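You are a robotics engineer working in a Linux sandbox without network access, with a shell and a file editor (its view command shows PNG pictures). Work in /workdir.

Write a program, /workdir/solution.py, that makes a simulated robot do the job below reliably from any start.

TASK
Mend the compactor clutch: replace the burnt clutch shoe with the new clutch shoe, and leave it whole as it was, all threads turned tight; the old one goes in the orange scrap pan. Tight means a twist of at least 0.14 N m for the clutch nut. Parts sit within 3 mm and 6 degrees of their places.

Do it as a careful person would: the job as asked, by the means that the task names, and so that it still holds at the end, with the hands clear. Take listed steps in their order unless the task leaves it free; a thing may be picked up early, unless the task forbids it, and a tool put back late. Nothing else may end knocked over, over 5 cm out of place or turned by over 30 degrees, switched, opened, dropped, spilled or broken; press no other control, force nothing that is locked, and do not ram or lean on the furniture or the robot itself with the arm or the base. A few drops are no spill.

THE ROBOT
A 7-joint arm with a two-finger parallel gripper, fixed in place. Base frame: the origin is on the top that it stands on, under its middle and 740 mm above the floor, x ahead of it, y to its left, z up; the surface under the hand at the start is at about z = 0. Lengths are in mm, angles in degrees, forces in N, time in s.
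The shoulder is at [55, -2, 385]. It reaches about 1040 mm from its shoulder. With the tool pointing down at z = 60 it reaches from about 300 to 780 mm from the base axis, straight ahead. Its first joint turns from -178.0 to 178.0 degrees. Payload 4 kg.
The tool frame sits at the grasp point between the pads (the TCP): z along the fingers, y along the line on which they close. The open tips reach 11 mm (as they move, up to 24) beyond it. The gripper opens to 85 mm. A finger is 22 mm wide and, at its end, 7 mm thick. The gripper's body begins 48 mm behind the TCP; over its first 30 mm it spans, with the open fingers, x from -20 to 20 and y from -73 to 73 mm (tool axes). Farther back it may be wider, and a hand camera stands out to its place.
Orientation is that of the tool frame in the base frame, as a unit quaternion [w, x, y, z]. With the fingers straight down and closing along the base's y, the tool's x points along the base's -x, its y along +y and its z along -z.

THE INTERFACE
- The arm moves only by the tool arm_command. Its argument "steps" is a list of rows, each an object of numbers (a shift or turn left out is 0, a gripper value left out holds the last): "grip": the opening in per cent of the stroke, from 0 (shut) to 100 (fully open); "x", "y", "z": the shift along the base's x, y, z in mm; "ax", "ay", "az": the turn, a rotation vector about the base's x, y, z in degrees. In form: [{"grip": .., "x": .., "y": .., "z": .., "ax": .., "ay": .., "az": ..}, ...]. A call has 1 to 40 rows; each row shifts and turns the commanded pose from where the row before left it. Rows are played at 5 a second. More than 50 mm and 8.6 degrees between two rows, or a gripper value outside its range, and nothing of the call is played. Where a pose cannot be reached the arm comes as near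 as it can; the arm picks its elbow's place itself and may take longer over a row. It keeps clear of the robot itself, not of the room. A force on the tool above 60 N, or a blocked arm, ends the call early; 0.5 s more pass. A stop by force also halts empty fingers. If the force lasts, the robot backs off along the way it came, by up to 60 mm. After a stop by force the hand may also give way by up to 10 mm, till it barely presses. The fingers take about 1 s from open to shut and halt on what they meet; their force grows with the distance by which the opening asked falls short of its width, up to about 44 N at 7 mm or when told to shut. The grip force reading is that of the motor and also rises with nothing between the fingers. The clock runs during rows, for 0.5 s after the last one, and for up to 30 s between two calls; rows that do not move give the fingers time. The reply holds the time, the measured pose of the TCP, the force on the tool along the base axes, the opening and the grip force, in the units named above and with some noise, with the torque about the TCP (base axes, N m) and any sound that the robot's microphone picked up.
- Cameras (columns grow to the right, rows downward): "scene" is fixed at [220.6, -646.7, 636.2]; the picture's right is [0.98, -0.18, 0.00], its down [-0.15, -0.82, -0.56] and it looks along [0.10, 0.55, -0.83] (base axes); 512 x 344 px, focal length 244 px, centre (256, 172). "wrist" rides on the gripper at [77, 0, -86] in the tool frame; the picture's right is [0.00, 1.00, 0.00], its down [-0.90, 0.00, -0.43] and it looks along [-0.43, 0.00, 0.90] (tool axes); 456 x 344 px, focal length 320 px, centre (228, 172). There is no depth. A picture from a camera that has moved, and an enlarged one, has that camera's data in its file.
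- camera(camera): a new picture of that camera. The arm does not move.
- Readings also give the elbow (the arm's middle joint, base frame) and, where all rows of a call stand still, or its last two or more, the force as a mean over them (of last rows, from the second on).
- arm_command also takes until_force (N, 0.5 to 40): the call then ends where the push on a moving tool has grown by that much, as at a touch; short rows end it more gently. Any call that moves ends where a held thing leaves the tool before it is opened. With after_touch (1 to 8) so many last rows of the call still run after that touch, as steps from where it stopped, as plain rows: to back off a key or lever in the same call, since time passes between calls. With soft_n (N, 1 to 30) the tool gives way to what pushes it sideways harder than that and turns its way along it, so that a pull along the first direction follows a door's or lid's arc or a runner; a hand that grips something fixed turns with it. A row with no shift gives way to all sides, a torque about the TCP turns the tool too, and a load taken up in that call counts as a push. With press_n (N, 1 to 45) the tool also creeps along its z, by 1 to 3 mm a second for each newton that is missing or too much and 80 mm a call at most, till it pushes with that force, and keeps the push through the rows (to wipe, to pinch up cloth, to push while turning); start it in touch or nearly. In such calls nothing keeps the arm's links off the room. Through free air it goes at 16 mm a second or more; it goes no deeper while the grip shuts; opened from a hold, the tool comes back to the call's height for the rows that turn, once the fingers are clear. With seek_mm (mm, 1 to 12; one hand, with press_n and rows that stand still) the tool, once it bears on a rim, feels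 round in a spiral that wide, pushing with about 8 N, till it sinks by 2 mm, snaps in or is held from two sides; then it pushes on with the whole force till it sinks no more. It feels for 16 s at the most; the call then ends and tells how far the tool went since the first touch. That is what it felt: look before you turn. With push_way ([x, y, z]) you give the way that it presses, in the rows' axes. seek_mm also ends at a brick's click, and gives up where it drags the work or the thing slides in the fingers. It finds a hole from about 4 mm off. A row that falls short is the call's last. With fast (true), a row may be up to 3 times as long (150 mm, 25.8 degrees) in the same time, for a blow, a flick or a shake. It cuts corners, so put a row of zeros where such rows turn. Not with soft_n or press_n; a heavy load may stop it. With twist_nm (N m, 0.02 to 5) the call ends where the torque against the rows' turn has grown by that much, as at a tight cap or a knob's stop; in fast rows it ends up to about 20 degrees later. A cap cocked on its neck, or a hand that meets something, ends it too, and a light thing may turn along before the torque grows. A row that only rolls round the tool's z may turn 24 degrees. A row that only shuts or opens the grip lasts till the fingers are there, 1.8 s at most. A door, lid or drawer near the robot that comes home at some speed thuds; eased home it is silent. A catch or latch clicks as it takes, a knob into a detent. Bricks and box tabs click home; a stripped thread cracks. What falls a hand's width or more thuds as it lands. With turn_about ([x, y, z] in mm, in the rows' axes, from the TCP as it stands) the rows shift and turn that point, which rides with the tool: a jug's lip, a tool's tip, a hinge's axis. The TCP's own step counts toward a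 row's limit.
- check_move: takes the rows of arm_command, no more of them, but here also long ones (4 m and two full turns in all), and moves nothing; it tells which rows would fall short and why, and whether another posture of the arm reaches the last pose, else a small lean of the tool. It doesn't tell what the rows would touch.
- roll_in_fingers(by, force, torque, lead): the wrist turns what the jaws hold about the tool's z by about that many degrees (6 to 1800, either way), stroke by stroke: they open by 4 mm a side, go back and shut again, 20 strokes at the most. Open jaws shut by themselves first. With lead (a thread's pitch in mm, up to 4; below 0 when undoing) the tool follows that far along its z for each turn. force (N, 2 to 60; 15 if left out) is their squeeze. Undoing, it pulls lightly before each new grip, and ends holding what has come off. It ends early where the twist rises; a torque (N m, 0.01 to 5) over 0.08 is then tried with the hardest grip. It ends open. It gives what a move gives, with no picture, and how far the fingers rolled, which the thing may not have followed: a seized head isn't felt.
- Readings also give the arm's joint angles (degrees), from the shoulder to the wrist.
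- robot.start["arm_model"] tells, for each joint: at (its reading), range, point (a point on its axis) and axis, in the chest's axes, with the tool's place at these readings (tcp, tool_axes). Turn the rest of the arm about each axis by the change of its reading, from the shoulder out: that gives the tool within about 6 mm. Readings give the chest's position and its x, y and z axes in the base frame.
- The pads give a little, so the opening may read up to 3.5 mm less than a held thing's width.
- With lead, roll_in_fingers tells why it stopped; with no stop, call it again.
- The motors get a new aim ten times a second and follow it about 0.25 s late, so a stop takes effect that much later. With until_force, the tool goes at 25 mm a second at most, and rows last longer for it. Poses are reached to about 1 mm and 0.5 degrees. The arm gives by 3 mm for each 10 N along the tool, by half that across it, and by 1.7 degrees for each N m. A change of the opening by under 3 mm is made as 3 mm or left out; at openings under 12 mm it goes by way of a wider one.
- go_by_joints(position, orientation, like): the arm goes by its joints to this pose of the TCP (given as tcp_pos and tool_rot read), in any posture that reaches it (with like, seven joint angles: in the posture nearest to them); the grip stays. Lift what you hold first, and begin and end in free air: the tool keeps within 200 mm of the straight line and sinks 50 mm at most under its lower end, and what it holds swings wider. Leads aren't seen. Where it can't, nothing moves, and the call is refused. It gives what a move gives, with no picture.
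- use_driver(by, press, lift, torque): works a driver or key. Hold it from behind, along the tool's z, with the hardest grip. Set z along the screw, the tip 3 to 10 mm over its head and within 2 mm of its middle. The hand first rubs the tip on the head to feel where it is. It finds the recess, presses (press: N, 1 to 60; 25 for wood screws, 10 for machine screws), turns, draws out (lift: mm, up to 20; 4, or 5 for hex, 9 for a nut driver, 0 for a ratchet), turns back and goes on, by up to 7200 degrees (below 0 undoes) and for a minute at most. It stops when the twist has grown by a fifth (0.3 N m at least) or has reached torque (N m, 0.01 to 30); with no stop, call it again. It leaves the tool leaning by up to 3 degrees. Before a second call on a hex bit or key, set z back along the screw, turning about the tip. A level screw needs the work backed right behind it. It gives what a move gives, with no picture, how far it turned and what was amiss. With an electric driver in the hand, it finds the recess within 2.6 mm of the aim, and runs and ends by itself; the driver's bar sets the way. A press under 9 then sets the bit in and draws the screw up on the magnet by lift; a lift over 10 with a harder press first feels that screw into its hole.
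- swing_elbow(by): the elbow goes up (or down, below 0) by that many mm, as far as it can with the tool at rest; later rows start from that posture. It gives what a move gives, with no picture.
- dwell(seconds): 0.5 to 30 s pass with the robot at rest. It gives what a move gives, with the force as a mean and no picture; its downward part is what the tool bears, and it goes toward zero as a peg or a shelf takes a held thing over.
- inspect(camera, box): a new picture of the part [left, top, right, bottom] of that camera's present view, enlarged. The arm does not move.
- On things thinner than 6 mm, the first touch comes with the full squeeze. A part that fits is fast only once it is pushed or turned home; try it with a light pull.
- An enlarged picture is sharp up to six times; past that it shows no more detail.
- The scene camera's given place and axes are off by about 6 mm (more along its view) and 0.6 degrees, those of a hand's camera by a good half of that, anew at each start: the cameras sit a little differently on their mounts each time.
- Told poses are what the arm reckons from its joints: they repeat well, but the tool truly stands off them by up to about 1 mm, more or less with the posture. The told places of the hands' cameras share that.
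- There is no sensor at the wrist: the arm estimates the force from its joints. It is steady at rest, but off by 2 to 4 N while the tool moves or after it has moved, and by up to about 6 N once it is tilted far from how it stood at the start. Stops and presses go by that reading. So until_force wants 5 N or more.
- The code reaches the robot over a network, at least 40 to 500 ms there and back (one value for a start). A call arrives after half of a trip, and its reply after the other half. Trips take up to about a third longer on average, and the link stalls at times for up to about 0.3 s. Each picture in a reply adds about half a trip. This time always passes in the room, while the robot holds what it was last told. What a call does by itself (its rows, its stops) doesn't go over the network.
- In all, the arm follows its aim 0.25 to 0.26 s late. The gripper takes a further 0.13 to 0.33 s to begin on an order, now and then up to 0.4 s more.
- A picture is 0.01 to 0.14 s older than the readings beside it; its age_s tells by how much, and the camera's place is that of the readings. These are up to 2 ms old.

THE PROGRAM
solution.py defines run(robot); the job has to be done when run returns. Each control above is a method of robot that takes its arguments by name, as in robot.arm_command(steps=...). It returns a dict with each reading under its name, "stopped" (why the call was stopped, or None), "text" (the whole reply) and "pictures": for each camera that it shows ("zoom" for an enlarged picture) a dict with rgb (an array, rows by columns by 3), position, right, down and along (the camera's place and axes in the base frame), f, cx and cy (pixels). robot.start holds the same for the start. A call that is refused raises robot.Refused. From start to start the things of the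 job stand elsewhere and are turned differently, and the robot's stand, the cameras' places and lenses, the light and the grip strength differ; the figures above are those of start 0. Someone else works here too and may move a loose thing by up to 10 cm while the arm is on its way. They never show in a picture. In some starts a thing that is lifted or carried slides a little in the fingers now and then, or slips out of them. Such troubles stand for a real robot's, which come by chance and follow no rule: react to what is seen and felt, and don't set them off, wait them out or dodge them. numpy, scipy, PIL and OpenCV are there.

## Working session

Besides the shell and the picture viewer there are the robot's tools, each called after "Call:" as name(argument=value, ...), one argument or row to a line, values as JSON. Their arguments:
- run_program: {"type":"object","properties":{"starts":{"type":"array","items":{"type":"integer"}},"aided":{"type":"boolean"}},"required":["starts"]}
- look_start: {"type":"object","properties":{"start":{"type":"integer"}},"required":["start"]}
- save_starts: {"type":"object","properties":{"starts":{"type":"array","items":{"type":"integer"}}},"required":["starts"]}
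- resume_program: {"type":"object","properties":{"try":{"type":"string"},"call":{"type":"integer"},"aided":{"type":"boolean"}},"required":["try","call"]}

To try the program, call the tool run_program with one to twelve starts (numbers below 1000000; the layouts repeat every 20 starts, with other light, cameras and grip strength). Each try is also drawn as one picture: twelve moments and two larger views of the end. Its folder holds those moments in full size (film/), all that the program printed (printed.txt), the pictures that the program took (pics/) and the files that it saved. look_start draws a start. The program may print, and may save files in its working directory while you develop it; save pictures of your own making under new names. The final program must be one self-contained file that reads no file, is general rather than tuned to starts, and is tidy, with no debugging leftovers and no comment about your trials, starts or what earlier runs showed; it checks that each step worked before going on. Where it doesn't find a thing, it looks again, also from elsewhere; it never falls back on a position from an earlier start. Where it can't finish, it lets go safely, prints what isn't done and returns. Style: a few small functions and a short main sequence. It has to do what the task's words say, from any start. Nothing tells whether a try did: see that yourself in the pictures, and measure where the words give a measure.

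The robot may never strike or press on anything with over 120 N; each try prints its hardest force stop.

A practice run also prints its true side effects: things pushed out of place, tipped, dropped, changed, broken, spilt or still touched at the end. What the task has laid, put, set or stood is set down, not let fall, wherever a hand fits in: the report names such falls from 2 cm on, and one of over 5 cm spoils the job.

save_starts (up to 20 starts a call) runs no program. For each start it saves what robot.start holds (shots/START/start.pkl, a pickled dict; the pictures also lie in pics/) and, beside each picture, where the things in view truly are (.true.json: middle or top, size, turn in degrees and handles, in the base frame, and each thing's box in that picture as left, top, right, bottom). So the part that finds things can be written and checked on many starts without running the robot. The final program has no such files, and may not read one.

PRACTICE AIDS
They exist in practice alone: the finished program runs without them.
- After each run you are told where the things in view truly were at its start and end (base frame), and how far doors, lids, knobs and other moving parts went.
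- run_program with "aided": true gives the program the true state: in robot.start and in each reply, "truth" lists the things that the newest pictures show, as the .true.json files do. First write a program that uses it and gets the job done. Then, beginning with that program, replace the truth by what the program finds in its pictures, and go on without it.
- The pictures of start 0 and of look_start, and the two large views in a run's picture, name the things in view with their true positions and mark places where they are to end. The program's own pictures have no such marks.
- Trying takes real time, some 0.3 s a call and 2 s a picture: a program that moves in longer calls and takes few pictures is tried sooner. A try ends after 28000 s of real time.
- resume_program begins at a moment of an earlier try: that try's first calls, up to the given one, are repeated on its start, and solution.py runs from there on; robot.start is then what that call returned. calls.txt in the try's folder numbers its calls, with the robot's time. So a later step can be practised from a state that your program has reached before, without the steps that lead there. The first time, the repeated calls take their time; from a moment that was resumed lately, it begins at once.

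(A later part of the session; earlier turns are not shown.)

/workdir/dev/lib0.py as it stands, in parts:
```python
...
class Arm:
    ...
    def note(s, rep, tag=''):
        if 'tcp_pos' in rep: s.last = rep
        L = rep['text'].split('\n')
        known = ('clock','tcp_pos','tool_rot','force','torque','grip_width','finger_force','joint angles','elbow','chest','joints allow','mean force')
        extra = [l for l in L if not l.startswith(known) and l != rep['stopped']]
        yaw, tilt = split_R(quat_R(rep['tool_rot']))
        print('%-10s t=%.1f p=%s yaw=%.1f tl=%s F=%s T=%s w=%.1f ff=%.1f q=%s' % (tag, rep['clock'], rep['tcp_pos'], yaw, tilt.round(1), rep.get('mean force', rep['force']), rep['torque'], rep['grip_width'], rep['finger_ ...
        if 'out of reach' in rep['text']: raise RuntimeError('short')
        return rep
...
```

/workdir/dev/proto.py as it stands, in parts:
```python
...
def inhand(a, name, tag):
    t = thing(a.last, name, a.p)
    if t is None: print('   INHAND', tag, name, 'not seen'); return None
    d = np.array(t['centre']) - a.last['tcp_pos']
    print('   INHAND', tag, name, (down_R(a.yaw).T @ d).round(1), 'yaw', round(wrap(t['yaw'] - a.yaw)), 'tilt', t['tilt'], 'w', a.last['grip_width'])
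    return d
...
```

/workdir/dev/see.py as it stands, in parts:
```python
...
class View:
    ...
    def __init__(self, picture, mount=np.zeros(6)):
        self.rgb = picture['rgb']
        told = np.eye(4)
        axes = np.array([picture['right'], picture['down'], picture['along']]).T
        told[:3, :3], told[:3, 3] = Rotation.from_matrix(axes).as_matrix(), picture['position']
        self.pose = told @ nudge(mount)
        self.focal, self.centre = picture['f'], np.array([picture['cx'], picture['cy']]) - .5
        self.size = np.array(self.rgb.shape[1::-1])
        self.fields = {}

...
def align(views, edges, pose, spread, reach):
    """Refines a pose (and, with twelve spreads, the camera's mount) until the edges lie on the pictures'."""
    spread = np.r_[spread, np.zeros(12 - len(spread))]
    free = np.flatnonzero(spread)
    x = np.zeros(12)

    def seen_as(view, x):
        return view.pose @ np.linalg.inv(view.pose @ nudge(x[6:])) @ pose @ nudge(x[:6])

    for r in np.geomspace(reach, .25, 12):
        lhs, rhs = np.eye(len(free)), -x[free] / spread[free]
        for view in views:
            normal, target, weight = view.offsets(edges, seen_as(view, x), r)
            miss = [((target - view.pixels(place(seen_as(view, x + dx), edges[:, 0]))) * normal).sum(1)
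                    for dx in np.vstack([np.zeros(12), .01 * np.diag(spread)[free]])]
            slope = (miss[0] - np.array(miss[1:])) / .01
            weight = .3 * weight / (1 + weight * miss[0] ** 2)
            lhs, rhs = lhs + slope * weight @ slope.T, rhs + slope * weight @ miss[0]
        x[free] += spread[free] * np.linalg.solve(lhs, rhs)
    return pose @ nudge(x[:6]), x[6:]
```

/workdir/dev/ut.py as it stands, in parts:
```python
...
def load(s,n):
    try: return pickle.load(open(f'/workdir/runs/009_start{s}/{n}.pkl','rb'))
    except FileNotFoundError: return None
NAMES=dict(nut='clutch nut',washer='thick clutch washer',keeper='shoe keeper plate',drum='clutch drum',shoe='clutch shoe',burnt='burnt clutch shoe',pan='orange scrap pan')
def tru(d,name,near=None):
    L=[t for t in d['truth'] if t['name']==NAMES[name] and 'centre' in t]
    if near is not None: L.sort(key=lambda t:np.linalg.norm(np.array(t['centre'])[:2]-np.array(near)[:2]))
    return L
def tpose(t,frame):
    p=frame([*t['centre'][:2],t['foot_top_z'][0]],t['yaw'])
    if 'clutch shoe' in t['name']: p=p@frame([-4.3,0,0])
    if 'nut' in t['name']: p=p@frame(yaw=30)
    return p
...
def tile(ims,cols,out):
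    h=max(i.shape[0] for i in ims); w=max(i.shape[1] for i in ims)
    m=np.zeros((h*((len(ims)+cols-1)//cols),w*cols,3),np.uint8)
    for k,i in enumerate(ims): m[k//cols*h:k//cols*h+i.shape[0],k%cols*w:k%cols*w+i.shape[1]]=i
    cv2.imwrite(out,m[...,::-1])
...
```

```bash
cd /workdir; cut -c1-900 runs/010_start5/log.txt; grep -h "roll" runs/008_start1/printed.txt | cut -c1-600
```

```text
move       t=5.2 p=[479.1, -1.0, 400.6] yaw=0.1 tl=[ 0.  -0.2] F=[-0.8, -0.7, -0.3] T=[0.07, -0.18, -0.21] w=85.2 ff=0.2 q=[-21  18 -29  88   9  76  -8]  
[500, 0, 20] 0 (0, 0) {'stopped': None, 'text': 'every row is in reach', 'every row is in reach': '', 'truth': [{'name': 'clutch shoe', 'centre': [562.0, -172.0, 9.0], 'size': [28.0, 76.0, 18.0], 'yaw': -55.0, 'tilt': 0, 'foot_top_z': [0.0, 18.0]}, {'name': 'clutch drum', 'centre': [500.0, -10.0, 71.0], 'size': [122.0, 122.0, 51.0], 'yaw': 0.0, 'tilt': 0, 'foot_top_z': [45.0, 96.0]}, {'name': 'thick clutch washer', 'centre': [500.0, -10.0, 100.0], 'size': [32.0, 32.0, 8.0], 'yaw': 0.0, 'tilt': 0, 'foot_top_z': [96.0, 104.0]}, {'name': 'orange scrap pan', 'top': [730.0, 10.0, 4.0], 'size': [148.0, 118.0], 'yaw': 0.0}, {'name': 'clutch leaflet', 'centre': [453.0, 248.0, 133.0], 'size': [420.0, 193.0, 265.0], 'yaw': 7.0, 'tilt': 0, 'foot_top_z': [0.0, 265.0]}]}
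[200, 0, 20] 0 (0, 0) {'stopped': None, 'text': 'would fall short: row 5, 6, 7 (row 5: joint 4 at its end (1 is at the shoulder); short by 13.0 mm and 0.0 degrees; no clear posture reaches the last pose from here; it does with the tool turned by [-21.0, 21.0, 0.0] degrees about the base axes)', 'would fall short': 'row 5, 6, 7 (row 5: joint 4 at its end (1 is at the shoulder); short by 13.0 mm and 0.0 degrees; no clear posture reaches the last pose from here; it does with the tool turned by [-21.0, 21.0, 0.0] degrees about the base axes)', 'truth': [{'name': 'clutch shoe', 'centre': [562.0, -172.0, 9.0], 'size': [28.0, 76.0, 18.0], 'yaw': -55.0, 'tilt': 0, 'foot_top_z': [0.0, 18.0]}, {'name': 'clutch drum', 'centre': [500.0, -10.0, 71.0], 'size': [122.0, 122.0, 51.0], 'yaw': 0.0, 'tilt': 0, 'foot_top_z': [45.0, 96.0]}, {'name': 'thick clutch washer', 'centre': [500.0, -10.0, 100.0], 'siz
[500, 0, 20] 200 (0, 0) {'stopped': None, 'text': 'every row is in reach', 'every row is in reach': '', 'truth': [{'name': 'clutch shoe', 'centre': [562.0, -172.0, 9.0], 'size': [28.0, 76.0, 18.0], 'yaw': -55.0, 'tilt': 0, 'foot_top_z': [0.0, 18.0]}, {'name': 'clutch drum', 'centre': [500.0, -10.0, 71.0], 'size': [122.0, 122.0, 51.0], 'yaw': 0.0, 'tilt': 0, 'foot_top_z': [45.0, 96.0]}, {'name': 'thick clutch washer', 'centre': [500.0, -10.0, 100.0], 'size': [32.0, 32.0, 8.0], 'yaw': 0.0, 'tilt': 0, 'foot_top_z': [96.0, 104.0]}, {'name': 'orange scrap pan', 'top': [730.0, 10.0, 4.0], 'size': [148.0, 118.0], 'yaw': 0.0}, {'name': 'clutch leaflet', 'centre': [453.0, 248.0, 133.0], 'size': [420.0, 193.0, 265.0], 'yaw': 7.0, 'tilt': 0, 'foot_top_z': [0.0, 265.0]}]}
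[240, 0, 20] 0 (0, 0) would fall short: row 6, 7 (row 6: joint 4 at its end (1 is at the shoulder); short by 41.0 mm and 0.0 degrees; no clear posture reaches the last pose from here; it does with the tool turned by [-11.0, 11.0, 0.0] degrees about the base axes)
[240, 0, 20] 90 (0, 0) would fall short: row 6, 7 (row 6: joint 4 at its end (1 is at the shoulder); short by 38.0 mm and 11.0 degrees; no clear posture reaches the last pose from here; it does with the tool turned by [0.0, 15.0, 0.0] degrees about the base axes)
[240, 0, 20] 165 (0, 0) would fall short: row 6, 7 (row 6: joint 4 at its end (1 is at the shoulder); short by 37.0 mm and 17.0 degrees; no clear posture reaches the last pose from here; it does with the tool turned by [-8.0, 13.0, 0.0] degrees about the base axes)
[260, 0, 20] 0 (0, 0) would fall short: row 6, 7 (row 6: joint 4 at its end (1 is at the shoulder); short by 24.0 mm and 0.0 degrees; no clear posture reaches the last pose from here; it does with the tool turned by [-11.0, 11.0, 0.0] degrees about the base axes)
[260, 0, 20] 90 (0, 0) would fall short: row 6, 7 (row 6: joint 4 at its end (1 is at the shoulder); short by 22.0 mm and 6.0 degrees; no clear posture reaches the last pose from here; it does with the tool turned by [0.0, 15.0, 0.0] degrees about the base axes)
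[260, 0, 20] 165 (0, 0) would fall short: row 6, 7 (row 6: joint 4 at its end (1 is at the shoulder); short by 20.0 mm and 10.0 degrees; no clear posture reaches the last pose from here; it does with the tool turned by [-14.0, 4.0, 0.0] degrees about the base axes)
[280, 0, 20] 0 (0, 0) would fall short: row 7 (row 7: joint 4 at its end (1 is at the shoulder); short by 129.0 mm and 0.0 degrees; no clear posture reaches the last pose from here; it does with the tool turned by [15.0, 0.0, 0.0] degrees about the base axes)
[280, 0, 20] 90 (0, 0) would fall short: row 7 (row 7: joint 4 at its end (1 is at the shoulder); short by 137.0 mm and 0.0 degrees; no clear posture reaches the last pose from here; it does with the tool turned by [0.0, 15.0, 0.0] degrees about the base axes)
[280, 0, 20] 165 (0, 0) would fall short: row 7 (row 7: joint 4 at its end (1 is at the shoulder); short by 137.0 mm and 0.0 degrees; no clear posture reaches the last pose from here; it does with the tool turned by [-14.0, 4.0, 0.0] degrees about the base axes)
[300, 0, 20] 0 (0, 0) every row is in reach
[300, 0, 20] 90 (0, 0) every row is in reach
[300, 0, 20] 165 (0, 0) every row is in reach
[320, 0, 20] 0 (0, 0) every row is in reach
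[320, 0, 20] 90 (0, 0) every row is in reach
[320, 0, 20] 165 (0, 0) every row is in reach
[760, 0, 20] 0 (0, 0) every row is in reach
[780, 0, 20] 0 (0, 0) every row is in reach
[800, 0, 20] 0 (0, 0) would fall short: row 6, 7 (row 6: joint 4 at its end (1 is at the shoulder); short by 11.0 mm and 0.0 degrees; no clear posture reaches the last pose from here; it does with the tool turned by [0.0, -15.0, 0.0] degrees about the base axes)
[820, 0, 20] 0 (0, 0) would fall short: row 6, 7 (row 6: joint 4 at its end (1 is at the shoulder); short by 36.0 mm and 0.0 degrees; no clear posture reaches the last pose from here; it does with the tool turned by [0.0, -15.0, 0.0] degrees about the base axes)
[700, 0, 180] 0 (0, 0) every row is in reach
[740, 0, 180] 0 (0, 0) every row is in reach
[780, 0, 180] 0 (0, 0) every row is in reach
[500, 0, 20] 170 (0, 0) every row is in reach
[500, 0, 20] -170 (0, 0) every row is in reach
[500, 0, 20] 175 (0, 0) every row is in reach
[500, 0, 20] -175 (0, 0) every row is in reach
[500, 0, 20] 180 (0, 0) every row is in reach
[500, 0, 20] -180 (0, 0) every row is in reach
[500, 0, 20] 190 (0, 0) every row is in reach
[500, 0, 20] -190 (0, 0) every row is in reach
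[500, 0, 30] 0 (0, -55) would fall short: row 6 (row 6: joint 6 at its end (1 is at the shoulder); short by 5.0 mm and 1.0 degrees; another posture of the arm reaches the last pose)
[500, 0, 30] 90 (0, -55) every row is in reach
[500, 0, 30] 0 (0, -40) every row is in reach
[500, 0, 30] 90 (0, -40) every row is in reach
[500, 0, 30] 0 (0, 40) every row is in reach
[500, 0, 30] 90 (0, 40) every row is in reach
[500, 0, 30] 0 (0, 55) would fall short: row 5, 6, 7 (row 5: joint 4 at its end (1 is at the shoulder); short by 24.0 mm and 6.0 degrees; another posture of the arm reaches the last pose)
[500, 0, 30] 90 (0, 55) every row is in reach
roll       t=87.3 p=[450.2, 240.0, 135.8] yaw=-120.5 tl=[0.2 0.3] F=[-0.99, 0.03, -1.87] T=[-0.07, -0.08, -0.08] w=29.2 ff=0.0 q=[ -1  56 -55 102  57  55 160]  ['fingers rolled: -930.0', 'strokes: 6']
roll       t=155.2 p=[450.2, 239.7, 139.3] yaw=-120.9 tl=[ 0.6 -0.2] F=[-0.94, -0.87, -2.31] T=[0.14, -0.24, 0.03] w=29.2 ff=0.2 q=[ -1  56 -55 103  57  54 159]  ['fingers rolled: -720.0', 'strokes: 5']
roll       t=205.6 p=[450.6, 239.0, 147.3] yaw=-121.3 tl=[ 0.3 -0.8] F=[-1.5, 0.1, -1.8] T=[-0.08, -0.15, -0.11] w=18.9 ff=39.9 q=[ -2  55 -56 103  56  55 160] STOP:it has come off its thread and is still held ['fingers rolled: -540.0', 'strokes: 4', 'stopped: it has come off its thread and is still held']
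roll       t=432.4 p=[450.5, 239.0, 136.2] yaw=179.7 tl=[-0.2 -0.5] F=[-0.66, 0.88, -1.02] T=[-0.1, -0.21, -0.04] w=29.2 ff=0.1 q=[  62   49   49  106  -50   49 -168]  ['fingers rolled: 930.0', 'strokes: 6']
roll       t=504.6 p=[450.6, 239.3, 133.7] yaw=179.7 tl=[ 1.  -0.3] F=[0.2, 0.07, -1.9] T=[-0.11, 0.02, -0.07] w=29.2 ff=0.1 q=[  63   51   50  105  -50   50 -169]  ['fingers rolled: 900.0', 'strokes: 6']
roll       t=544.1 p=[450.3, 239.2, 131.8] yaw=-98.9 tl=[0.4 0.9] F=[-0.22, 0.16, -1.21] T=[-0.12, -0.14, -0.24] w=29.2 ff=0.1 q=[  52   44   30  104  -31   40 -103] STOP:the twist at the wrist rose to the torque asked for ['fingers rolled: 322.0', 'strokes: 4', 'stopped: the twist at the wrist rose to the torque asked for']
```

```bash
cd /workdir; cat > dev/main.py <<'E'
"""Replaces the burnt shoe of a compactor clutch.

Every part is found by laying a model of its edges on the pictures. The nut, washer, drum and
keeper plate are parked on free wood, the shoes are exchanged, and the stack is built up again.
Poses are 4x4 matrices in the base frame; lengths are in mm and angles in degrees.
"""
from dataclasses import dataclass, replace
from itertools import islice, product

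import cv2
import numpy as np
from numpy.linalg import inv, norm
from scipy.spatial.transform import Rotation

ARM_AXIS = np.array([60., 0.])      # where the first joint stands
DOWN = np.diag([1., -1., -1., 1.])  # turns an upright frame into a tool that points down
CLEAR = 130                         # a height above the tip of the shaft
OVERVIEW = 400                      # a height above the leaflet
PIN_CIRCLE = 38.7                   # from the shaft to the line of a shoe's two pins
PITCH, THREAD_START = 1.75, 115     # of the nut's thread
TIGHT = .3                          # N m
FOUND, STILL_THERE = .55, .42       # share of a model's edges that a picture has to show
TRIES = 8


class Lost(Exception):
    """A part is not where it was thought to be."""


class Stuck(Exception):
    """The job cannot be finished."""


# ---------------------------------------------------------------- poses

def frame(xyz=(0, 0, 0), yaw=0., lean=(0., 0.)):
    """The pose at xyz, turned about the vertical and then leant about its own x and y."""
    pose = np.eye(4)
    turn = Rotation.from_euler('z', yaw, degrees=True) * Rotation.from_rotvec([*lean, 0], degrees=True)
    pose[:3, :3], pose[:3, 3] = turn.as_matrix(), xyz
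    return pose


def yaw_of(pose):
    return np.degrees(np.arctan2(pose[1, 0] - pose[0, 1], pose[0, 0] + pose[1, 1]))


def tilt_of(pose):
    return np.degrees(np.arccos(np.clip(pose[2, 2], -1, 1)))


def nudge(x):
    """The pose of a small shift x[:3] and turn x[3:6]."""
    pose = np.eye(4)
    pose[:3, :3], pose[:3, 3] = Rotation.from_rotvec(x[3:6], degrees=True).as_matrix(), x[:3]
    return pose


def raised(pose, height):
    return frame((0, 0, height)) @ pose


def place(pose, points):
    return np.asarray(points, float) @ pose[:3, :3].T + pose[:3, 3]


def wrap(angle):
    return (angle + 180) % 360 - 180


def azimuth(point):
    return np.degrees(np.arctan2(point[1] - ARM_AXIS[1], point[0] - ARM_AXIS[0]))


def to_polar(tool):
    """A tool pose as azimuth, radius, height, roll of the wrist and two leans."""
    upright, bearing = tool @ DOWN, azimuth(tool[:, 3])
    lean = Rotation.from_matrix((frame(yaw=-yaw_of(upright)) @ upright)[:3, :3]).as_rotvec(degrees=True)
    return np.r_[bearing, norm(tool[:2, 3] - ARM_AXIS), tool[2, 3], wrap(yaw_of(upright) - bearing), lean[:2]]


def from_polar(bearing, radius, z, roll=0., *lean):
    xyz = place(frame((*ARM_AXIS, z), bearing), (radius, 0, 0))
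    return frame(xyz, bearing + roll, lean or (0, 0)) @ DOWN


def above(point, z, roll=0.):
    return frame((*point[:2], z), azimuth(point) + roll) @ DOWN


def grid(*axes):
    return np.stack(np.meshgrid(*axes, indexing='ij'), -1).reshape(-1, len(axes)).astype(float)


# ---------------------------------------------------------------- the things of the job

def arc(radius, x=0., y=0., start=0., end=360., sides=48):
    a = np.radians(np.linspace(start, end, sides + 1))
    return np.c_[x + radius * np.cos(a), y + radius * np.sin(a)]


def hexagon(inradius):
    return arc(inradius / np.cos(np.pi / 6), sides=6)


def slab(length, width, radius=10):
    x, y = length / 2 - radius, width / 2 - radius
    bends = [arc(radius, a * x, b * y, 90 * k, 90 * k + 90, 4)
             for k, (a, b) in enumerate([(1, 1), (-1, 1), (-1, -1), (1, -1)])]
    return np.vstack(bends + [bends[0][:1]])


def rim(outline, z, count, top=True, wall=True):
    """Points on a level edge: place, tangent and the normals of the faces that show it."""
    sides = np.diff(outline, axis=0)
    run = np.r_[0, np.cumsum(norm(sides, axis=1))]
    at = (np.arange(count) + .5) * run[-1] / count
    k = np.searchsorted(run, at) - 1
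    along = np.c_[sides[k] / np.diff(run)[k, None], np.zeros(count)]
    points = np.c_[outline[k], np.full(count, z)] + along * (at - run[k])[:, None]
    up = np.tile([0., 0., 1.], (count, 1))
    out = np.cross(along, up)
    return np.stack([points, along, up if top else out, out if wall else up], 1)


def both_faces(height, *rims):
    """The edges of a part whose underside mirrors its top."""
    top = np.vstack(rims)
    bottom = top * [1, 1, -1]
    bottom[:, 0, 2] += height
    return np.vstack([top, bottom])


def moved(edges, pose):
    edges = edges @ pose[:3, :3].T
    edges[:, 0] += pose[:3, 3]
    return edges


@dataclass(frozen=True, eq=False)
class Part:
    """A thing's shape, measured from the middle of its underside."""
    name: str
    edges: np.ndarray
    solids: tuple = ()    # outlines with their heights; later ones replace earlier ones
    period: int = 0       # the turn after which it looks the same; 0 if it is round
    seat: float = 0       # the height of its underside in the clutch
    pinch: tuple = ()     # the height that the fingers aim at, and how far their tips pass it
    spans: tuple = ()     # ways to take it: turn of the tool, width, offset along its x

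    @property
    def radius(self):
        return norm(self.edges[:, 0, :2], axis=1).max()


def all_round(width, step=15):
    return tuple((turn, width, 0) for turn in range(0, 360, step))


SHOE_BACK = np.array([[-.5, 38.2], [-9.8, 25.7], [-9.8, -25.7], [-.5, -38.2]])
SHOE_FRONT = arc(54, -PIN_CIRCLE, 0, -45, 45)
LINING = arc(56.7, -PIN_CIRCLE, 0, -41, 41)
BOLTS = [arc(7, x, y) for x in (-68.5, 68.5) for y in (-58.5, 58.5)]

NUT = Part('nut', both_faces(11, rim(hexagon(9.5), 10, 36), rim(hexagon(8.75), 11, 18, wall=False),
                             rim(arc(7.25), 11, 18, wall=False), rim(arc(6.25), 9.9, 18, wall=False)),
           ((hexagon(9.5), 11),), period=60, seat=104, pinch=(5.5, 4), spans=all_round(19, 60))
WASHER = Part('washer', both_faces(8, rim(arc(15.9), 7.9, 48), rim(arc(7.5), 8, 12, wall=False),
                                   rim(arc(6.6), 6.6, 16, wall=False)),
              ((arc(16), 8),), seat=96, pinch=(4, 2.2), spans=all_round(32))
DRUM = Part('drum', np.vstack([rim(arc(60.7), 30.7, 60), rim(arc(58.2), 33.4, 24, top=False),
                               rim(arc(26), 50.3, 40), rim(arc(10), 50.2, 16, wall=False)]),
            ((arc(61), 33), (arc(26), 51)), seat=45, pinch=(43, 7.5), spans=all_round(52))
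KEEPER = Part('keeper plate', np.vstack([rim(arc(48.7), 3, 60), rim(arc(15.7), 13.6, 20),
                                         rim(arc(10.1), 13.7, 24, wall=False)]),
              ((arc(49), 3), (arc(16), 14)), seat=62, pinch=(10, 4.5), spans=all_round(32))
SHOE = Part('new shoe', both_faces(18, rim(SHOE_BACK, 18, 32), rim(SHOE_FRONT, 18, 20, wall=False),
                                   rim(LINING, 17.5, 24),
                                   *[rim(arc(r, 0, y), z, 10, wall=False)
                                     for y in (-19, 19) for r, z in ((5.7, 18), (4.35, 16.3))]),
            ((np.vstack([SHOE_BACK, LINING]), 18),), period=360, seat=44, pinch=(9, 5.5),
            spans=((0, 76, 1), (180, 76, 1), (90, 28, 4), (270, 28, 4)))
BURNT = replace(SHOE, name='burnt shoe')
SOUND_SHOES = replace(SHOE, name='second shoe'), replace(SHOE, name='third shoe')
THREE_SHOES = np.vstack([moved(SHOE.edges, frame(yaw=turn) @ frame((PIN_CIRCLE, 0, 0))) for turn in (0, 120, 240)])
PAN = Part('scrap pan', rim(slab(160, 130), 29, 100), ((slab(160, 130), 30), (slab(148, 118), 4)), period=180)
BASE = Part('base', np.vstack([rim(slab(160, 140), 8, 80)] + [rim(bolt, 10, 8) for bolt in BOLTS]),
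            ((slab(160, 140), 8), *[(bolt, 16) for bolt in BOLTS], (arc(52), 44), (arc(10), 94), (arc(6), 118)),
            period=180)
WHOLE_STACK = np.vstack([DRUM.edges[:-16], rim(arc(15.9), WASHER.seat - DRUM.seat + 7.9, 24)])


# ---------------------------------------------------------------- pictures

class View:
    """A picture and its camera; mount corrects the camera's given pose."""
    FAINT = .3  # the strength of an edge that is just seen

    def __init__(self, picture, mount=np.zeros(6)):
        self.rgb = picture['rgb'].astype(np.float32)
        self.pose = frame(picture['position'])
        axes = np.transpose([picture['right'], picture['down'], picture['along']])
        self.pose[:3, :3] = Rotation.from_matrix(axes).as_matrix()
        self.pose = self.pose @ nudge(mount)
        self.focal, self.centre = picture['f'], np.array([picture['cx'], picture['cy']]) - .5
        self.size = np.array(self.rgb.shape[1::-1])
        self.fields = {}

    def pixels(self, points):
        q = place(inv(self.pose), points)
        return self.focal * q[..., :2] / np.maximum(q[..., 2:], 1) + self.centre

    def scale(self, point):
        """Pixels to the millimetre at a point."""
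        return self.focal / norm(self.pose[:3, 3] - point)

    def colours(self, points):
        """Log brightness, warmth and greenness at points; NaN outside the picture."""
        r, g, b = cv2.split(np.log(cv2.GaussianBlur(self.rgb, (0, 0), 1) + 4))
        uv = self.pixels(points).round().astype(int)
        u, v = np.clip(uv, 0, self.size - 1).T
        colours = np.dstack([g, r - b, 2 * g - r - b])[v, u]
        colours[((uv < 0) | (uv >= self.size)).any(1)] = np.nan
        return colours

    def strength(self, blur, u, v, nx, ny):
        """How much of an edge with the normal (nx, ny) there is at (u, v); below 0 if one crosses it."""
        blur = round(max(float(blur), .8), 1)
        if blur not in self.fields:
            root = np.sqrt(self.rgb + 8)
            image = blur * cv2.GaussianBlur(root - .4 * root.mean(2, keepdims=True), (0, 0), blur)
            gx, gy = (cv2.Sobel(image, cv2.CV_32F, *way, scale=1 / 8) for way in ((1, 0), (0, 1)))
            xx, yy, xy = (gx * gx).sum(2), (gy * gy).sum(2), (gx * gy).sum(2)
            self.fields[blur] = np.dstack([xx - yy, 2 * xy]) / np.sqrt(xx + yy + 1e-6)[..., None]
        field = cv2.remap(self.fields[blur], np.float32(u), np.float32(v), cv2.INTER_LINEAR)
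        return field[..., 0] * (nx * nx - ny * ny) + field[..., 1] * 2 * nx * ny

    def project(self, edges, poses):
        """For each pose and edge point: its pixel, its normal there and whether it faces the camera."""
        relative, edges = np.float32(inv(self.pose) @ poses), np.float32(edges)
        turn, shift = relative[:, :3, :3], relative[:, :3, 3:]
        q, tangent = turn @ edges[:, 0].T + shift, turn @ edges[:, 1].T
        ray = q[:, :2] / np.maximum(q[:, 2:], 1)
        along = tangent[:, :2] - ray * tangent[:, 2:]
        along /= np.sqrt(along[:, :1] ** 2 + along[:, 1:] ** 2 + 1e-9)
        eye = -(shift * turn).sum(1)
        first, second = (eye @ edges[:, k].T > (edges[:, 0] * edges[:, k]).sum(1) for k in (2, 3))
        u, v = (float(self.focal) * ray[:, k] + float(self.centre[k]) for k in (0, 1))
        return u, v, along[:, 1], -along[:, 0], first | second

    def score(self, edges, poses, blur_mm=.3):
        """For each pose, the share of the visible edges that the picture shows."""
        blur = blur_mm * self.scale(poses[:, :3, 3].mean(0))
        scores = []
        for some in np.array_split(poses, len(poses) // 500 + 1):
            *where, facing = self.project(edges, some)
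            scores.append((np.tanh(self.strength(blur, *where) / self.FAINT) * facing).sum(1) / facing.sum(1))
        return np.concatenate(scores)

    def matches(self, edges, spots, attitudes, step):
        """Yields the best poses, well apart, out of each attitude shifted to each spot."""
        if not len(spots):
            return
        shifts = np.zeros((len(spots), 4, 4))
        shifts[:, :3, 3] = spots
        scores = np.array([self.score(edges, attitude + shifts, .7 * step) for attitude in attitudes])
        best = scores.max(0)
        while best.max() > -1:
            k = best.argmax()
            yield attitudes[scores[:, k].argmax()] + shifts[k]
            best[norm(spots[:, :2] - spots[k, :2], axis=1) < 6 * step] = -1

    def nearest_edges(self, edges, pose, reach_mm):
        """For each edge point: its normal, the pixel of the picture's edge along it, and a weight."""
        reach = max(reach_mm * self.scale(pose[:3, 3]), 1.)
        u, v, nx, ny, facing = (a.T for a in self.project(edges, pose[None]))
        s = np.linspace(-2.5, 2.5, 21) * reach
        profile = self.strength(min(reach / 2, 2.5), u + s * nx, v + s * ny, nx, ny)
        profile = np.maximum(profile, 0) * np.exp(-.5 * (s / reach) ** 2) + 1e-6
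        peak = profile.max(1, keepdims=True)
        vote = (profile / peak) ** 4
        normal, offset = np.c_[nx, ny], vote @ s / vote.sum(1)
        weight = np.tanh(peak / self.FAINT) * facing / reach ** 2
        return normal, np.c_[u, v] + offset[:, None] * normal, weight[:, 0]


def align(views, edges, pose, doubt, reach):
    """Refines a pose and the camera's mount, each of their 6 + 6 numbers as freely as doubt says."""
    doubt = np.r_[doubt, np.zeros(12 - len(doubt))]
    free, x = np.flatnonzero(doubt), np.zeros(12)

    def seen_as(view, x):
        return view.pose @ inv(view.pose @ nudge(x[6:])) @ pose @ nudge(x[:6])

    for window in np.geomspace(reach, .25, 12):
        left, right = np.eye(len(free)), -x[free] / doubt[free]
        for view in views:
            normal, target, weight = view.nearest_edges(edges, seen_as(view, x), window)
            miss, *varied = [((target - view.pixels(place(seen_as(view, x + dx), edges[:, 0]))) * normal).sum(1)
                             for dx in (0, *.01 * np.diag(doubt)[free])]
            slope = (miss - np.array(varied)) / .01
            weighted = slope * .3 * weight / (1 + weight * miss ** 2)
            left, right = left + weighted @ slope.T, right + weighted @ miss
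        x[free] += doubt[free] * np.linalg.solve(left, right)
    return pose @ nudge(x[:6]), x[6:]


def measure(view, part, guess, window):
    """The pose of a part that lies within window of a guess, and how well the picture shows it."""
    step = max(1, part.radius / 40, window / 8)
    shifts = np.arange(-window, window + .1, step)
    spots = guess[:3, 3] + grid(shifts, shifts, [0])
    turns = np.arange(-30, 30, 90 * step / part.radius) if part.period else [0]
    attitudes = [frame(yaw=turn) @ frame(-guess[:3, 3]) @ guess for turn in turns]
    rough, spin = next(view.matches(part.edges, spots, attitudes, step)), 3 * bool(part.period)
    pose, _ = align([view], part.edges, rough, (3, 3, 3, 3, 3, spin), step)
    if tilt_of(inv(guess) @ pose) < 3:
        pose, _ = align([view], part.edges, rough, (3, 3, 3, 0, 0, spin), step)
    return pose, view.score(part.edges, pose[None])[0]


def freshness(view, pose):
    """Above 0 for a shoe with a bright body and an orange lining, below 0 for a burnt one."""
    lining = np.c_[arc(55.4, -PIN_CIRCLE, 0, -35, 35), np.full(49, 17.3)]
    body = grid([-6, 0, 6], [-10, -5, 0, 5, 10], [18])
    lining, body = (np.nanmedian(view.colours(place(pose, points)), 0) for points in (lining, body))
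    return body[0] - np.log(np.median(view.rgb[..., 1]) + 4) + lining[1] - body[1] - .35


# ---------------------------------------------------------------- the hand

def tip_depth(opening):
    """How far the fingertips reach beyond the TCP."""
    return np.interp(opening, (19, 30, 40, 60, 76, 85), (24.5, 23.8, 22.8, 19.3, 14.5, 11))


def hand_points(width, opening):
    """Points on the underside of the fingers, the body and the camera, in the tool frame."""
    sections = (0, 0, 11), (0, 7, 11), (12, 8, 11), (22, 16, 13), (35, 24, 15), (50, 31, 20)
    fingers = [(a * half, b * (opening / 2 + thick), tip_depth(width) - back)
               for back, thick, half in sections for a in (-1, 0, 1) for b in (-1, 1)]
    body = grid([-20, 0, 20], np.linspace(-73, 73, 9), [-48])
    wrist = np.c_[arc(45, sides=16), np.full(17, -78)]
    return np.vstack([fingers, body, wrist, grid([55, 80, 105], np.linspace(-45, 45, 7), [-68])])


class Hand:
    """The arm with its gripper and cameras."""

    def __init__(self, robot):
        self.robot, self.mount, self.gripped = robot, np.zeros(6), 0
        self.read(robot.start)
        self.first_pose = self.pose
        self.first_views = {name: View(picture) for name, picture in robot.start['pictures'].items()}

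    def read(self, reply):
        """Takes in a reply's readings, and notices a part that has left the fingers."""
        self.pose = frame(reply['tcp_pos'])
        self.pose[:3, :3] = Rotation.from_quat(np.roll(reply['tool_rot'], -1)).as_matrix()
        self.width, self.wrist = reply['grip_width'], reply['joint angles'][6]
        if self.gripped and self.width < self.gripped - 5:
            self.gripped = 0
            raise Lost('it slipped out of the fingers')
        return reply['stopped']

    def rows(self, goals, step, turn):
        """Rows through the goals, on arcs round the arm's axis and within the roll of the wrist."""
        last, poses = to_polar(self.pose), [self.pose]
        last[3] = self.wrist + wrap(last[3] - self.wrist)
        for goal in map(to_polar, goals):
            d = goal - last
            way = norm([np.radians(d[0]) * max(goal[1], last[1]), d[1], d[2]])
            count = int(max(way / step, norm([d[0] + d[3], d[4], d[5]]) / turn)) + 1
            poses += [from_polar(*at) for at in np.linspace(last, goal, count + 1)[1:]]
            last = goal
        steps = [(*(b - a)[:3, 3], *Rotation.from_matrix((b @ inv(a))[:3, :3]).as_rotvec(degrees=True))
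                 for a, b in zip(poses, poses[1:])]
        return [dict(zip(('x', 'y', 'z', 'ax', 'ay', 'az'), map(float, row))) for row in steps]

    def move(self, goal, step=40, **options):
        """Goes to a pose; tells whether it got there without a stop."""
        rows = self.rows([goal], step, 8)
        for k in range(0, len(rows), 40):
            if self.read(self.robot.arm_command(steps=rows[k:k + 40], **options)):
                return False
        return norm((self.pose - goal)[:3, 3]) < 5

    def feel(self, goal, step=5, force=8):
        return self.move(goal, step, until_force=force)

    def route(self, goal, hang):
        """The way up from here and across to above a goal, with hang mm of fingers or load below."""
        return [raised(pose, max(0, CLEAR + hang - pose[2, 3])) for pose in (self.pose, goal)]

    def travel(self, goal, hang=25):
        up, across = self.route(goal, hang)
        if up[2, 3] > self.pose[2, 3] + 1:
            self.move(up, 10)
        return self.move(across)

    def reaches(self, goal):
        rows = self.rows([*self.route(goal, 25), goal], 150, 30)
        return 'fall short' not in self.robot.check_move(steps=rows[:40])['text']

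    def straighten(self):
        """Brings the elbow upright and the wrist to the middle of its range, with the tool at rest."""
        bearing, _, _, roll, _, _ = to_polar(self.pose)
        turn = np.roll(Rotation.from_matrix(self.pose[:3, :3]).as_quat(), 1)
        self.read(self.robot.go_by_joints(position=self.pose[:3, 3].tolist(), orientation=turn.tolist(),
                                          like=[float(bearing), 25, 0, 90, 0, 65, float(roll)]))

    def open(self, width=85):
        self.gripped = 0
        self.read(self.robot.arm_command(steps=[{'grip': float(np.clip(width / .85, 0, 100))}]))

    def close(self, width):
        """Shuts the fingers on something that wide."""
        self.open(0)
        if abs(self.width - width) > 4:
            self.open(self.width + 12)
            raise Lost('the fingers missed it')
        self.gripped = self.width

    def roll(self, way, **options):
        """Turns the nut on (way 1) or off (way -1) for some strokes; tells why it stopped."""
        self.gripped = 0
        return self.read(self.robot.roll_in_fingers(by=1800 * way, lead=PITCH * way, force=20, **options)) or ''

    def picture(self, point=None, radius=0, camera='wrist'):
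        """A whole picture, or an enlarged one of what lies within radius of a point."""
        if point is None:
            return self.robot.camera(camera=camera)['pictures'][camera]
        view = self.first_views[camera]
        if camera == 'wrist':
            point = place(self.first_pose @ inv(self.pose), point)
        half = view.size / 2 * np.clip(2 * radius * view.scale(point) / view.size[1], 1 / 6, 1)
        middle = np.clip(view.pixels(point), half, view.size - half)
        box = np.r_[middle - half, middle + half].round().astype(int).tolist()
        return self.robot.inspect(camera=camera, box=box)['pictures']['zoom']

    def look(self, point=None, radius=0, camera='wrist'):
        return View(self.picture(point, radius, camera), self.mount * (camera == 'wrist'))


# ---------------------------------------------------------------- the bench

class Bench:
    """Where the known things are, and a map of heights round the clutch."""
    CELL, CELLS = 2, 450

    def __init__(self, centre):
        self.poses, self.wood = {}, None
        self.corner = centre[:2] - self.CELL * self.CELLS / 2
        self.cells = self.corner + self.CELL * grid(range(self.CELLS), range(self.CELLS))
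        self.clutter = np.zeros((self.CELLS, self.CELLS), np.float32)

    def index(self, points):
        return np.clip((points[:, :2] - self.corner) / self.CELL + .5, 0, self.CELLS - 1).astype(np.int32)

    def at(self, layer, points):
        return layer[tuple(self.index(points).T)]

    def grown(self, layer, margin):
        side = 2 * round(margin / self.CELL) + 1
        return cv2.dilate(layer, cv2.getStructuringElement(cv2.MORPH_ELLIPSE, (side, side)))

    def depth(self, mask):
        """How far each cell lies inside a mask."""
        return self.CELL * cv2.distanceTransform(np.uint8(mask), cv2.DIST_L2, 5)

    def known(self, without=None):
        """The heights of the known things."""
        heights = np.zeros_like(self.clutter)
        for part, pose in self.poses.items():
            layer = np.zeros_like(heights)
            for outline, top in part.solids * (part is not without):
                corners = place(pose, np.c_[outline, np.full(len(outline), top)])
                cv2.fillPoly(layer, [self.index(corners)[:, ::-1].copy()], float(corners[:, 2].mean()))
            heights = np.maximum(heights, layer)
        return heights

    def obstacles(self, without=None):
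        return np.maximum(self.known(without), self.clutter)

    def shows_wood(self, view, points):
        return norm(view.colours(points)[:, 1:] - self.wood, axis=1) < .17

    def learn_wood(self, views):
        ring = place(self.poses[BASE], np.c_[np.vstack([slab(200, 180), arc(130)]), np.zeros(70)])
        self.wood = np.nanmedian(np.vstack([view.colours(ring) for view in views]), 0)[1:]

    def learn_clutter(self, views):
        """Whatever is neither wood nor a known thing counts as a slope as steep as the leaflet."""
        ground = np.c_[self.cells, np.zeros(len(self.cells))]
        wood = np.zeros(len(ground), bool)
        for view in views:
            x, y = ((view.pixels(ground) - view.centre) / view.focal).T
            behind_fingers = (y > .1) & (abs(x) > .3)
            wood |= self.shows_wood(view, ground) & ~behind_fingers
        wood = cv2.medianBlur(np.uint8(wood).reshape(self.clutter.shape), 5)
        free = wood | np.uint8(self.grown(self.known(), 10) > 0)
        _, regions = cv2.connectedComponents(np.uint8(self.depth(free) > 6))
        free = self.grown(np.uint8(regions == regions[self.CELLS // 2, self.CELLS // 2]), 6)
        self.clutter = 2 * self.depth(free == 0)

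    def resting_spots(self, view, part, step):
        """Places in a view where something lies that may be this part."""
        side = np.arange(0, self.CELL * self.CELLS, step)
        spots = self.corner + grid(side, side)
        spots = np.c_[spots, self.at(self.known(part), spots)][self.at(self.clutter, spots) < 40]
        spots = spots[~np.isnan(view.colours(spots)[:, 0])]
        ring = arc(min(.7 * part.radius, 9), sides=4)[:4]
        wood = sum(self.shows_wood(view, spots + (x, y, 8)).astype(int) for x, y in ring)
        spots = spots[wood < 3]
        for other, pose in self.poses.items():
            if other is not part and other.edges is part.edges:
                apart = norm(view.pixels(spots) - view.pixels(pose[:3, 3]), axis=1)
                spots = spots[apart > 12 * view.scale(pose[:3, 3])]
        return spots

    def free_spot(self, part, avoid):
        """A place on bare wood within easy reach, near the clutch and apart from other things."""
        gap = self.depth(self.obstacles(part) == 0).ravel() - part.radius
        for spot in avoid:
            gap = np.minimum(gap, norm(self.cells - spot, axis=1) - part.radius - 30)
        reach = norm(self.cells - ARM_AXIS, axis=1)
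        cost = norm(self.cells - self.poses[BASE][:2, 3], axis=1) + 8 * np.maximum(0, 35 - gap)
        cost[(gap < 10) | (reach < 280) | (reach > 680)] = np.inf
        if np.isinf(cost.min()):
            raise Stuck(f'there is no room for the {part.name}')
        return self.cells[cost.argmin()]

    def crowding(self, part):
        """A function that tells how tightly points of the hand stand among all but this part."""
        heights = self.obstacles(part)
        layers = [(self.grown(heights, margin), cost) for margin, cost in ((2, 3), (4, .7), (10, .4), (24, .2))]

        def crowding(points):
            buried = np.maximum(self.at(heights, points) - points[:, 2], 0).max()
            near = sum(cost for layer, cost in layers if (self.at(layer, points) > points[:, 2]).any())
            return near + (20 + buried) * (buried > 0)
        return crowding


# ---------------------------------------------------------------- the job

@dataclass
class Grip:
    tool: np.ndarray  # the tool's pose in the part's frame
    width: float
    opening: float
    square: bool      # whether the part can go into the clutch held so
    cost: float


def grips(part):
    """All ways to take a part: squarely, or leaning, higher up and with less room."""
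    height, beyond = part.pinch
    for (turn, width, x), lean, higher, slack in product(part.spans, (0, -20, 20), (0, 3, 6), (12, 6)):
        if higher <= height - 1:
            aim = frame((x, 0, height), turn, (0, lean)) @ frame((0, 0, tip_depth(width) - beyond + higher))
            square = lean == 0 and width == part.spans[0][1]
            cost = 4 * (not square) + abs(lean) / 10 + higher / 3 + (slack < 12)
            yield Grip(aim @ DOWN, width, min(width + slack, 85), square, cost)


def awkwardness(tool):
    _, _, _, roll, *lean = to_polar(tool)
    return abs(roll) / 180 + 5 * (abs(roll) > 165) + (norm(lean) / 30) ** 4


class Job:
    def __init__(self, robot):
        self.hand, self.bench, self.poses = Hand(robot), None, {}
        self.seats = {}                     # where each part belongs in the clutch
        self.grip = self.held = None        # how the part in the hand is taken, and its pose in the tool

    # -------- finding things

    def sight(self, part, guess, window=6, least=STILL_THERE, camera='wrist'):
        """The pose of a part near a guess, from an enlarged picture, or None."""
        middle = place(guess, part.edges[:, 0].mean(0))
        view = self.hand.look(middle, part.radius + window + 5, camera)
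        pose, score = measure(view, part, guess, window)
        if score > least and (part not in (SHOE, BURNT) or (freshness(view, pose) > 0) == (part is SHOE)):
            return pose
        return None

    def track(self, part):
        pose = self.sight(part, self.poses[part])
        if pose is None:
            raise Lost(f'the {part.name} has moved')
        self.poses[part] = pose
        return pose

    def spot(self, part, view, spots, step, camera='wrist'):
        """Takes a close look at the likeliest places of a part in a view; tells whether it is at one."""
        attitudes = [frame(yaw=turn) for turn in np.arange(0, part.period or 1, 90 * step / part.radius)]
        for guess in islice(view.matches(part.edges[::2], spots, attitudes, step), 3):
            pose = self.sight(part, guess, 2 * step, FOUND, camera)
            if pose is not None:
                self.poses[part] = pose
                return True
        return False

    def look_around(self, point, z):
        for roll in (-135, -45, 45, 135):
            self.hand.move(above(point, z, roll))
            yield self.hand.look()

    def search(self, part):
        """Looks for a part from where the hand is, then from higher up and from other places."""
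        centre, here = self.poses[BASE][:3, 3], self.hand.pose[:3, 3]
        step = float(np.clip(part.radius / 10, 2, 8))
        if not self.hand.gripped:
            self.hand.travel(self.hand.pose)
            self.hand.open()
        view = self.hand.look()
        if self.spot(part, view, self.bench.resting_spots(view, part, step), step):
            return
        others = [point for point in place(frame(centre), np.c_[arc(170, sides=6)[:6], np.zeros(6)])
                  if self.bench.at(self.bench.clutter, point[None]) == 0]
        for point, z in [(here, max(here[2], 250)), (centre, OVERVIEW)] + [(point, 300) for point in others]:
            for view in self.look_around(point, z):
                if self.spot(part, view, self.bench.resting_spots(view, part, step), step):
                    return
        raise Stuck(f'the {part.name} is nowhere to be seen')

    def find_clutch(self):
        """Finds the red drum with the scene camera, or else by sweeping the hand's camera."""
        spots = grid(np.arange(-700, 850, 6), np.arange(-800, 800, 6), [DRUM.seat])
        spots = spots[abs(norm(spots[:, :2] - ARM_AXIS, axis=1) - 480) < 270]

        def sees_drum(camera):
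            view = self.hand.look(camera=camera)
            colours = np.array([view.colours(spots + (x, y, 33)) for x, y in arc(44, sides=6)[:6]])
            red = (colours[..., 1] > .3) & (colours[..., 2] < -.3)
            return self.spot(DRUM, view, spots[red.sum(0) >= 3], 6, camera)

        for bearing in (None, 0, -40, 40, -80, 80):
            if bearing is not None:
                self.hand.move(from_polar(bearing, 420, OVERVIEW, 0, 0, -15))
            if sees_drum('scene') or sees_drum('wrist'):
                self.hand.move(above(self.poses[DRUM][:, 3], OVERVIEW))
                if sees_drum('wrist'):
                    return
        raise Stuck('the clutch is nowhere to be seen')

    def calibrate(self):
        """Fixes the clutch's axis and the mount of the hand's camera from pictures all round the drum."""
        self.hand.straighten()
        drum, pictures = frame((*self.poses[DRUM][:2, 3], DRUM.seat)), []
        for z, roll in ((280, 0), (165, -120), (165, -60), (165, 60), (165, 120), (165, 0)):
            self.hand.move(above(drum[:, 3], z, roll))
            pictures.append(self.hand.picture(raised(drum, 30)[:3, 3], 90))
        drum, self.hand.mount = align([View(picture) for picture in pictures], WHOLE_STACK, drum,
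                                      (5, 5, 0, 0, 0, 0, 3, 3, 6, .4, .4, .4), 5)
        views = [View(picture, self.hand.mount) for picture in pictures]
        if min(view.score(WHOLE_STACK, drum[None])[0] for view in views) < STILL_THERE:
            raise Stuck('the clutch does not look as expected')
        centre = np.r_[drum[:2, 3], 0]
        self.bench = Bench(centre)
        self.poses = self.bench.poses
        turns = [frame(yaw=turn) for turn in range(180)]
        self.poses[BASE] = next(views[0].matches(BASE.edges, centre[None], turns, 2))
        for part in (NUT, WASHER, DRUM, KEEPER):
            self.poses[part] = self.seats[part] = frame(centre + (0, 0, part.seat), azimuth(centre))
        self.track(NUT)

    def survey(self):
        """Finds the pan, the new shoe and the bare wood round the clutch."""
        self.hand.move(above(self.poses[BASE][:, 3], OVERVIEW))
        views = list(self.look_around(self.poses[BASE][:, 3], OVERVIEW))
        self.bench.learn_wood(views)
        self.search(PAN)
        self.search(SHOE)
        self.bench.learn_clutter(views)

    def find_burnt_shoe(self):
        """Finds the three shoes on the open hub; the new one is to take the place of the darkest."""
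        hub = frame(raised(self.poses[BASE], SHOE.seat)[:3, 3])
        for roll in (0, 90, -90):
            self.hand.travel(above(hub[:, 3], 0, roll), 45)
            view = self.hand.look(hub[:3, 3] + (0, 0, 18), 65)
            pose = next(view.matches(THREE_SHOES, hub[None, :3, 3], [frame(yaw=t) for t in range(120)], 1))
            pose, _ = align([view], THREE_SHOES, pose, (.3, .3, 0, 0, 0, 2), 1)
            seats = sorted((hub @ frame(yaw=yaw_of(pose) + turn) @ frame((PIN_CIRCLE, 0, 0)) for turn in (0, 120, 240)),
                           key=lambda seat: freshness(view, seat))
            if freshness(view, seats[0]) < 0 < freshness(view, seats[1]):
                self.poses.update(zip((BURNT, *SOUND_SHOES), seats))
                self.seats[SHOE] = seats[0]
                return
        raise Stuck('no single burnt shoe is to be seen')

    # -------- taking and placing

    def easiest(self, part, options):
        """Of (tool pose, grip, cost, result), the result of the freest pose that the arm reaches."""
        crowding = self.bench.crowding(part)
        costs = [cost + awkwardness(tool) + crowding(place(tool, hand_points(grip.width, grip.opening)))
                 for tool, grip, cost, _ in options]
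        for k in np.argsort(costs)[:60]:
            if self.hand.reaches(options[k][0]):
                return options[k][3]
        raise Stuck(f'the arm cannot reach the place of the {part.name}')

    def pick(self, part):
        """Takes a part from where it lies, looking again on the way down, and lifts it clear."""
        pose, seat, hand = self.poses[part], self.seats.get(part), self.hand
        later = (lambda grip: 0) if seat is None or part is NUT else (lambda grip: awkwardness(seat @ grip.tool))
        self.grip = grip = self.easiest(part, [(pose @ g.tool, g, g.cost + later(g), g) for g in grips(part)])
        hand.travel(pose @ grip.tool)
        hand.open(grip.opening)
        for height in (50, 0, 0):
            tool = raised(self.track(part) @ grip.tool, height)
            if height < hand.pose[2, 3] - tool[2, 3] + height + 5 and not hand.feel(tool):
                raise Lost('something is in the way of the fingers')
        if part is NUT and norm((self.poses[NUT] - self.poses[BASE])[:2, 3]) < 4:
            self.unscrew()
        hand.close(grip.width)
        self.held = inv(grip.tool)
        hand.travel(hand.pose, self.hang(part))

    def unscrew(self):
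        for _ in range(TRIES):
            if 'come off' in self.hand.roll(-1):
                return
        raise Lost('the nut did not come off')

    def hang(self, part):
        """How far the held part or the fingers hang below the TCP."""
        return max(25, self.grip.tool[2, 3])

    def check_hold(self, part):
        """Measures how the part sits in the fingers; tells whether it could be seen there."""
        pose = self.sight(part, self.hand.pose @ self.held, 8)
        if pose is not None:
            self.held = inv(self.hand.pose) @ pose
        return pose is not None

    def lower(self, part, goal, slack=2.5):
        """Lowers the held part until it bears on something; tells whether that is at its goal."""
        tool = goal @ inv(self.held)
        self.hand.feel(raised(tool, 5), 3) and self.hand.feel(raised(tool, -5), 1, 6)
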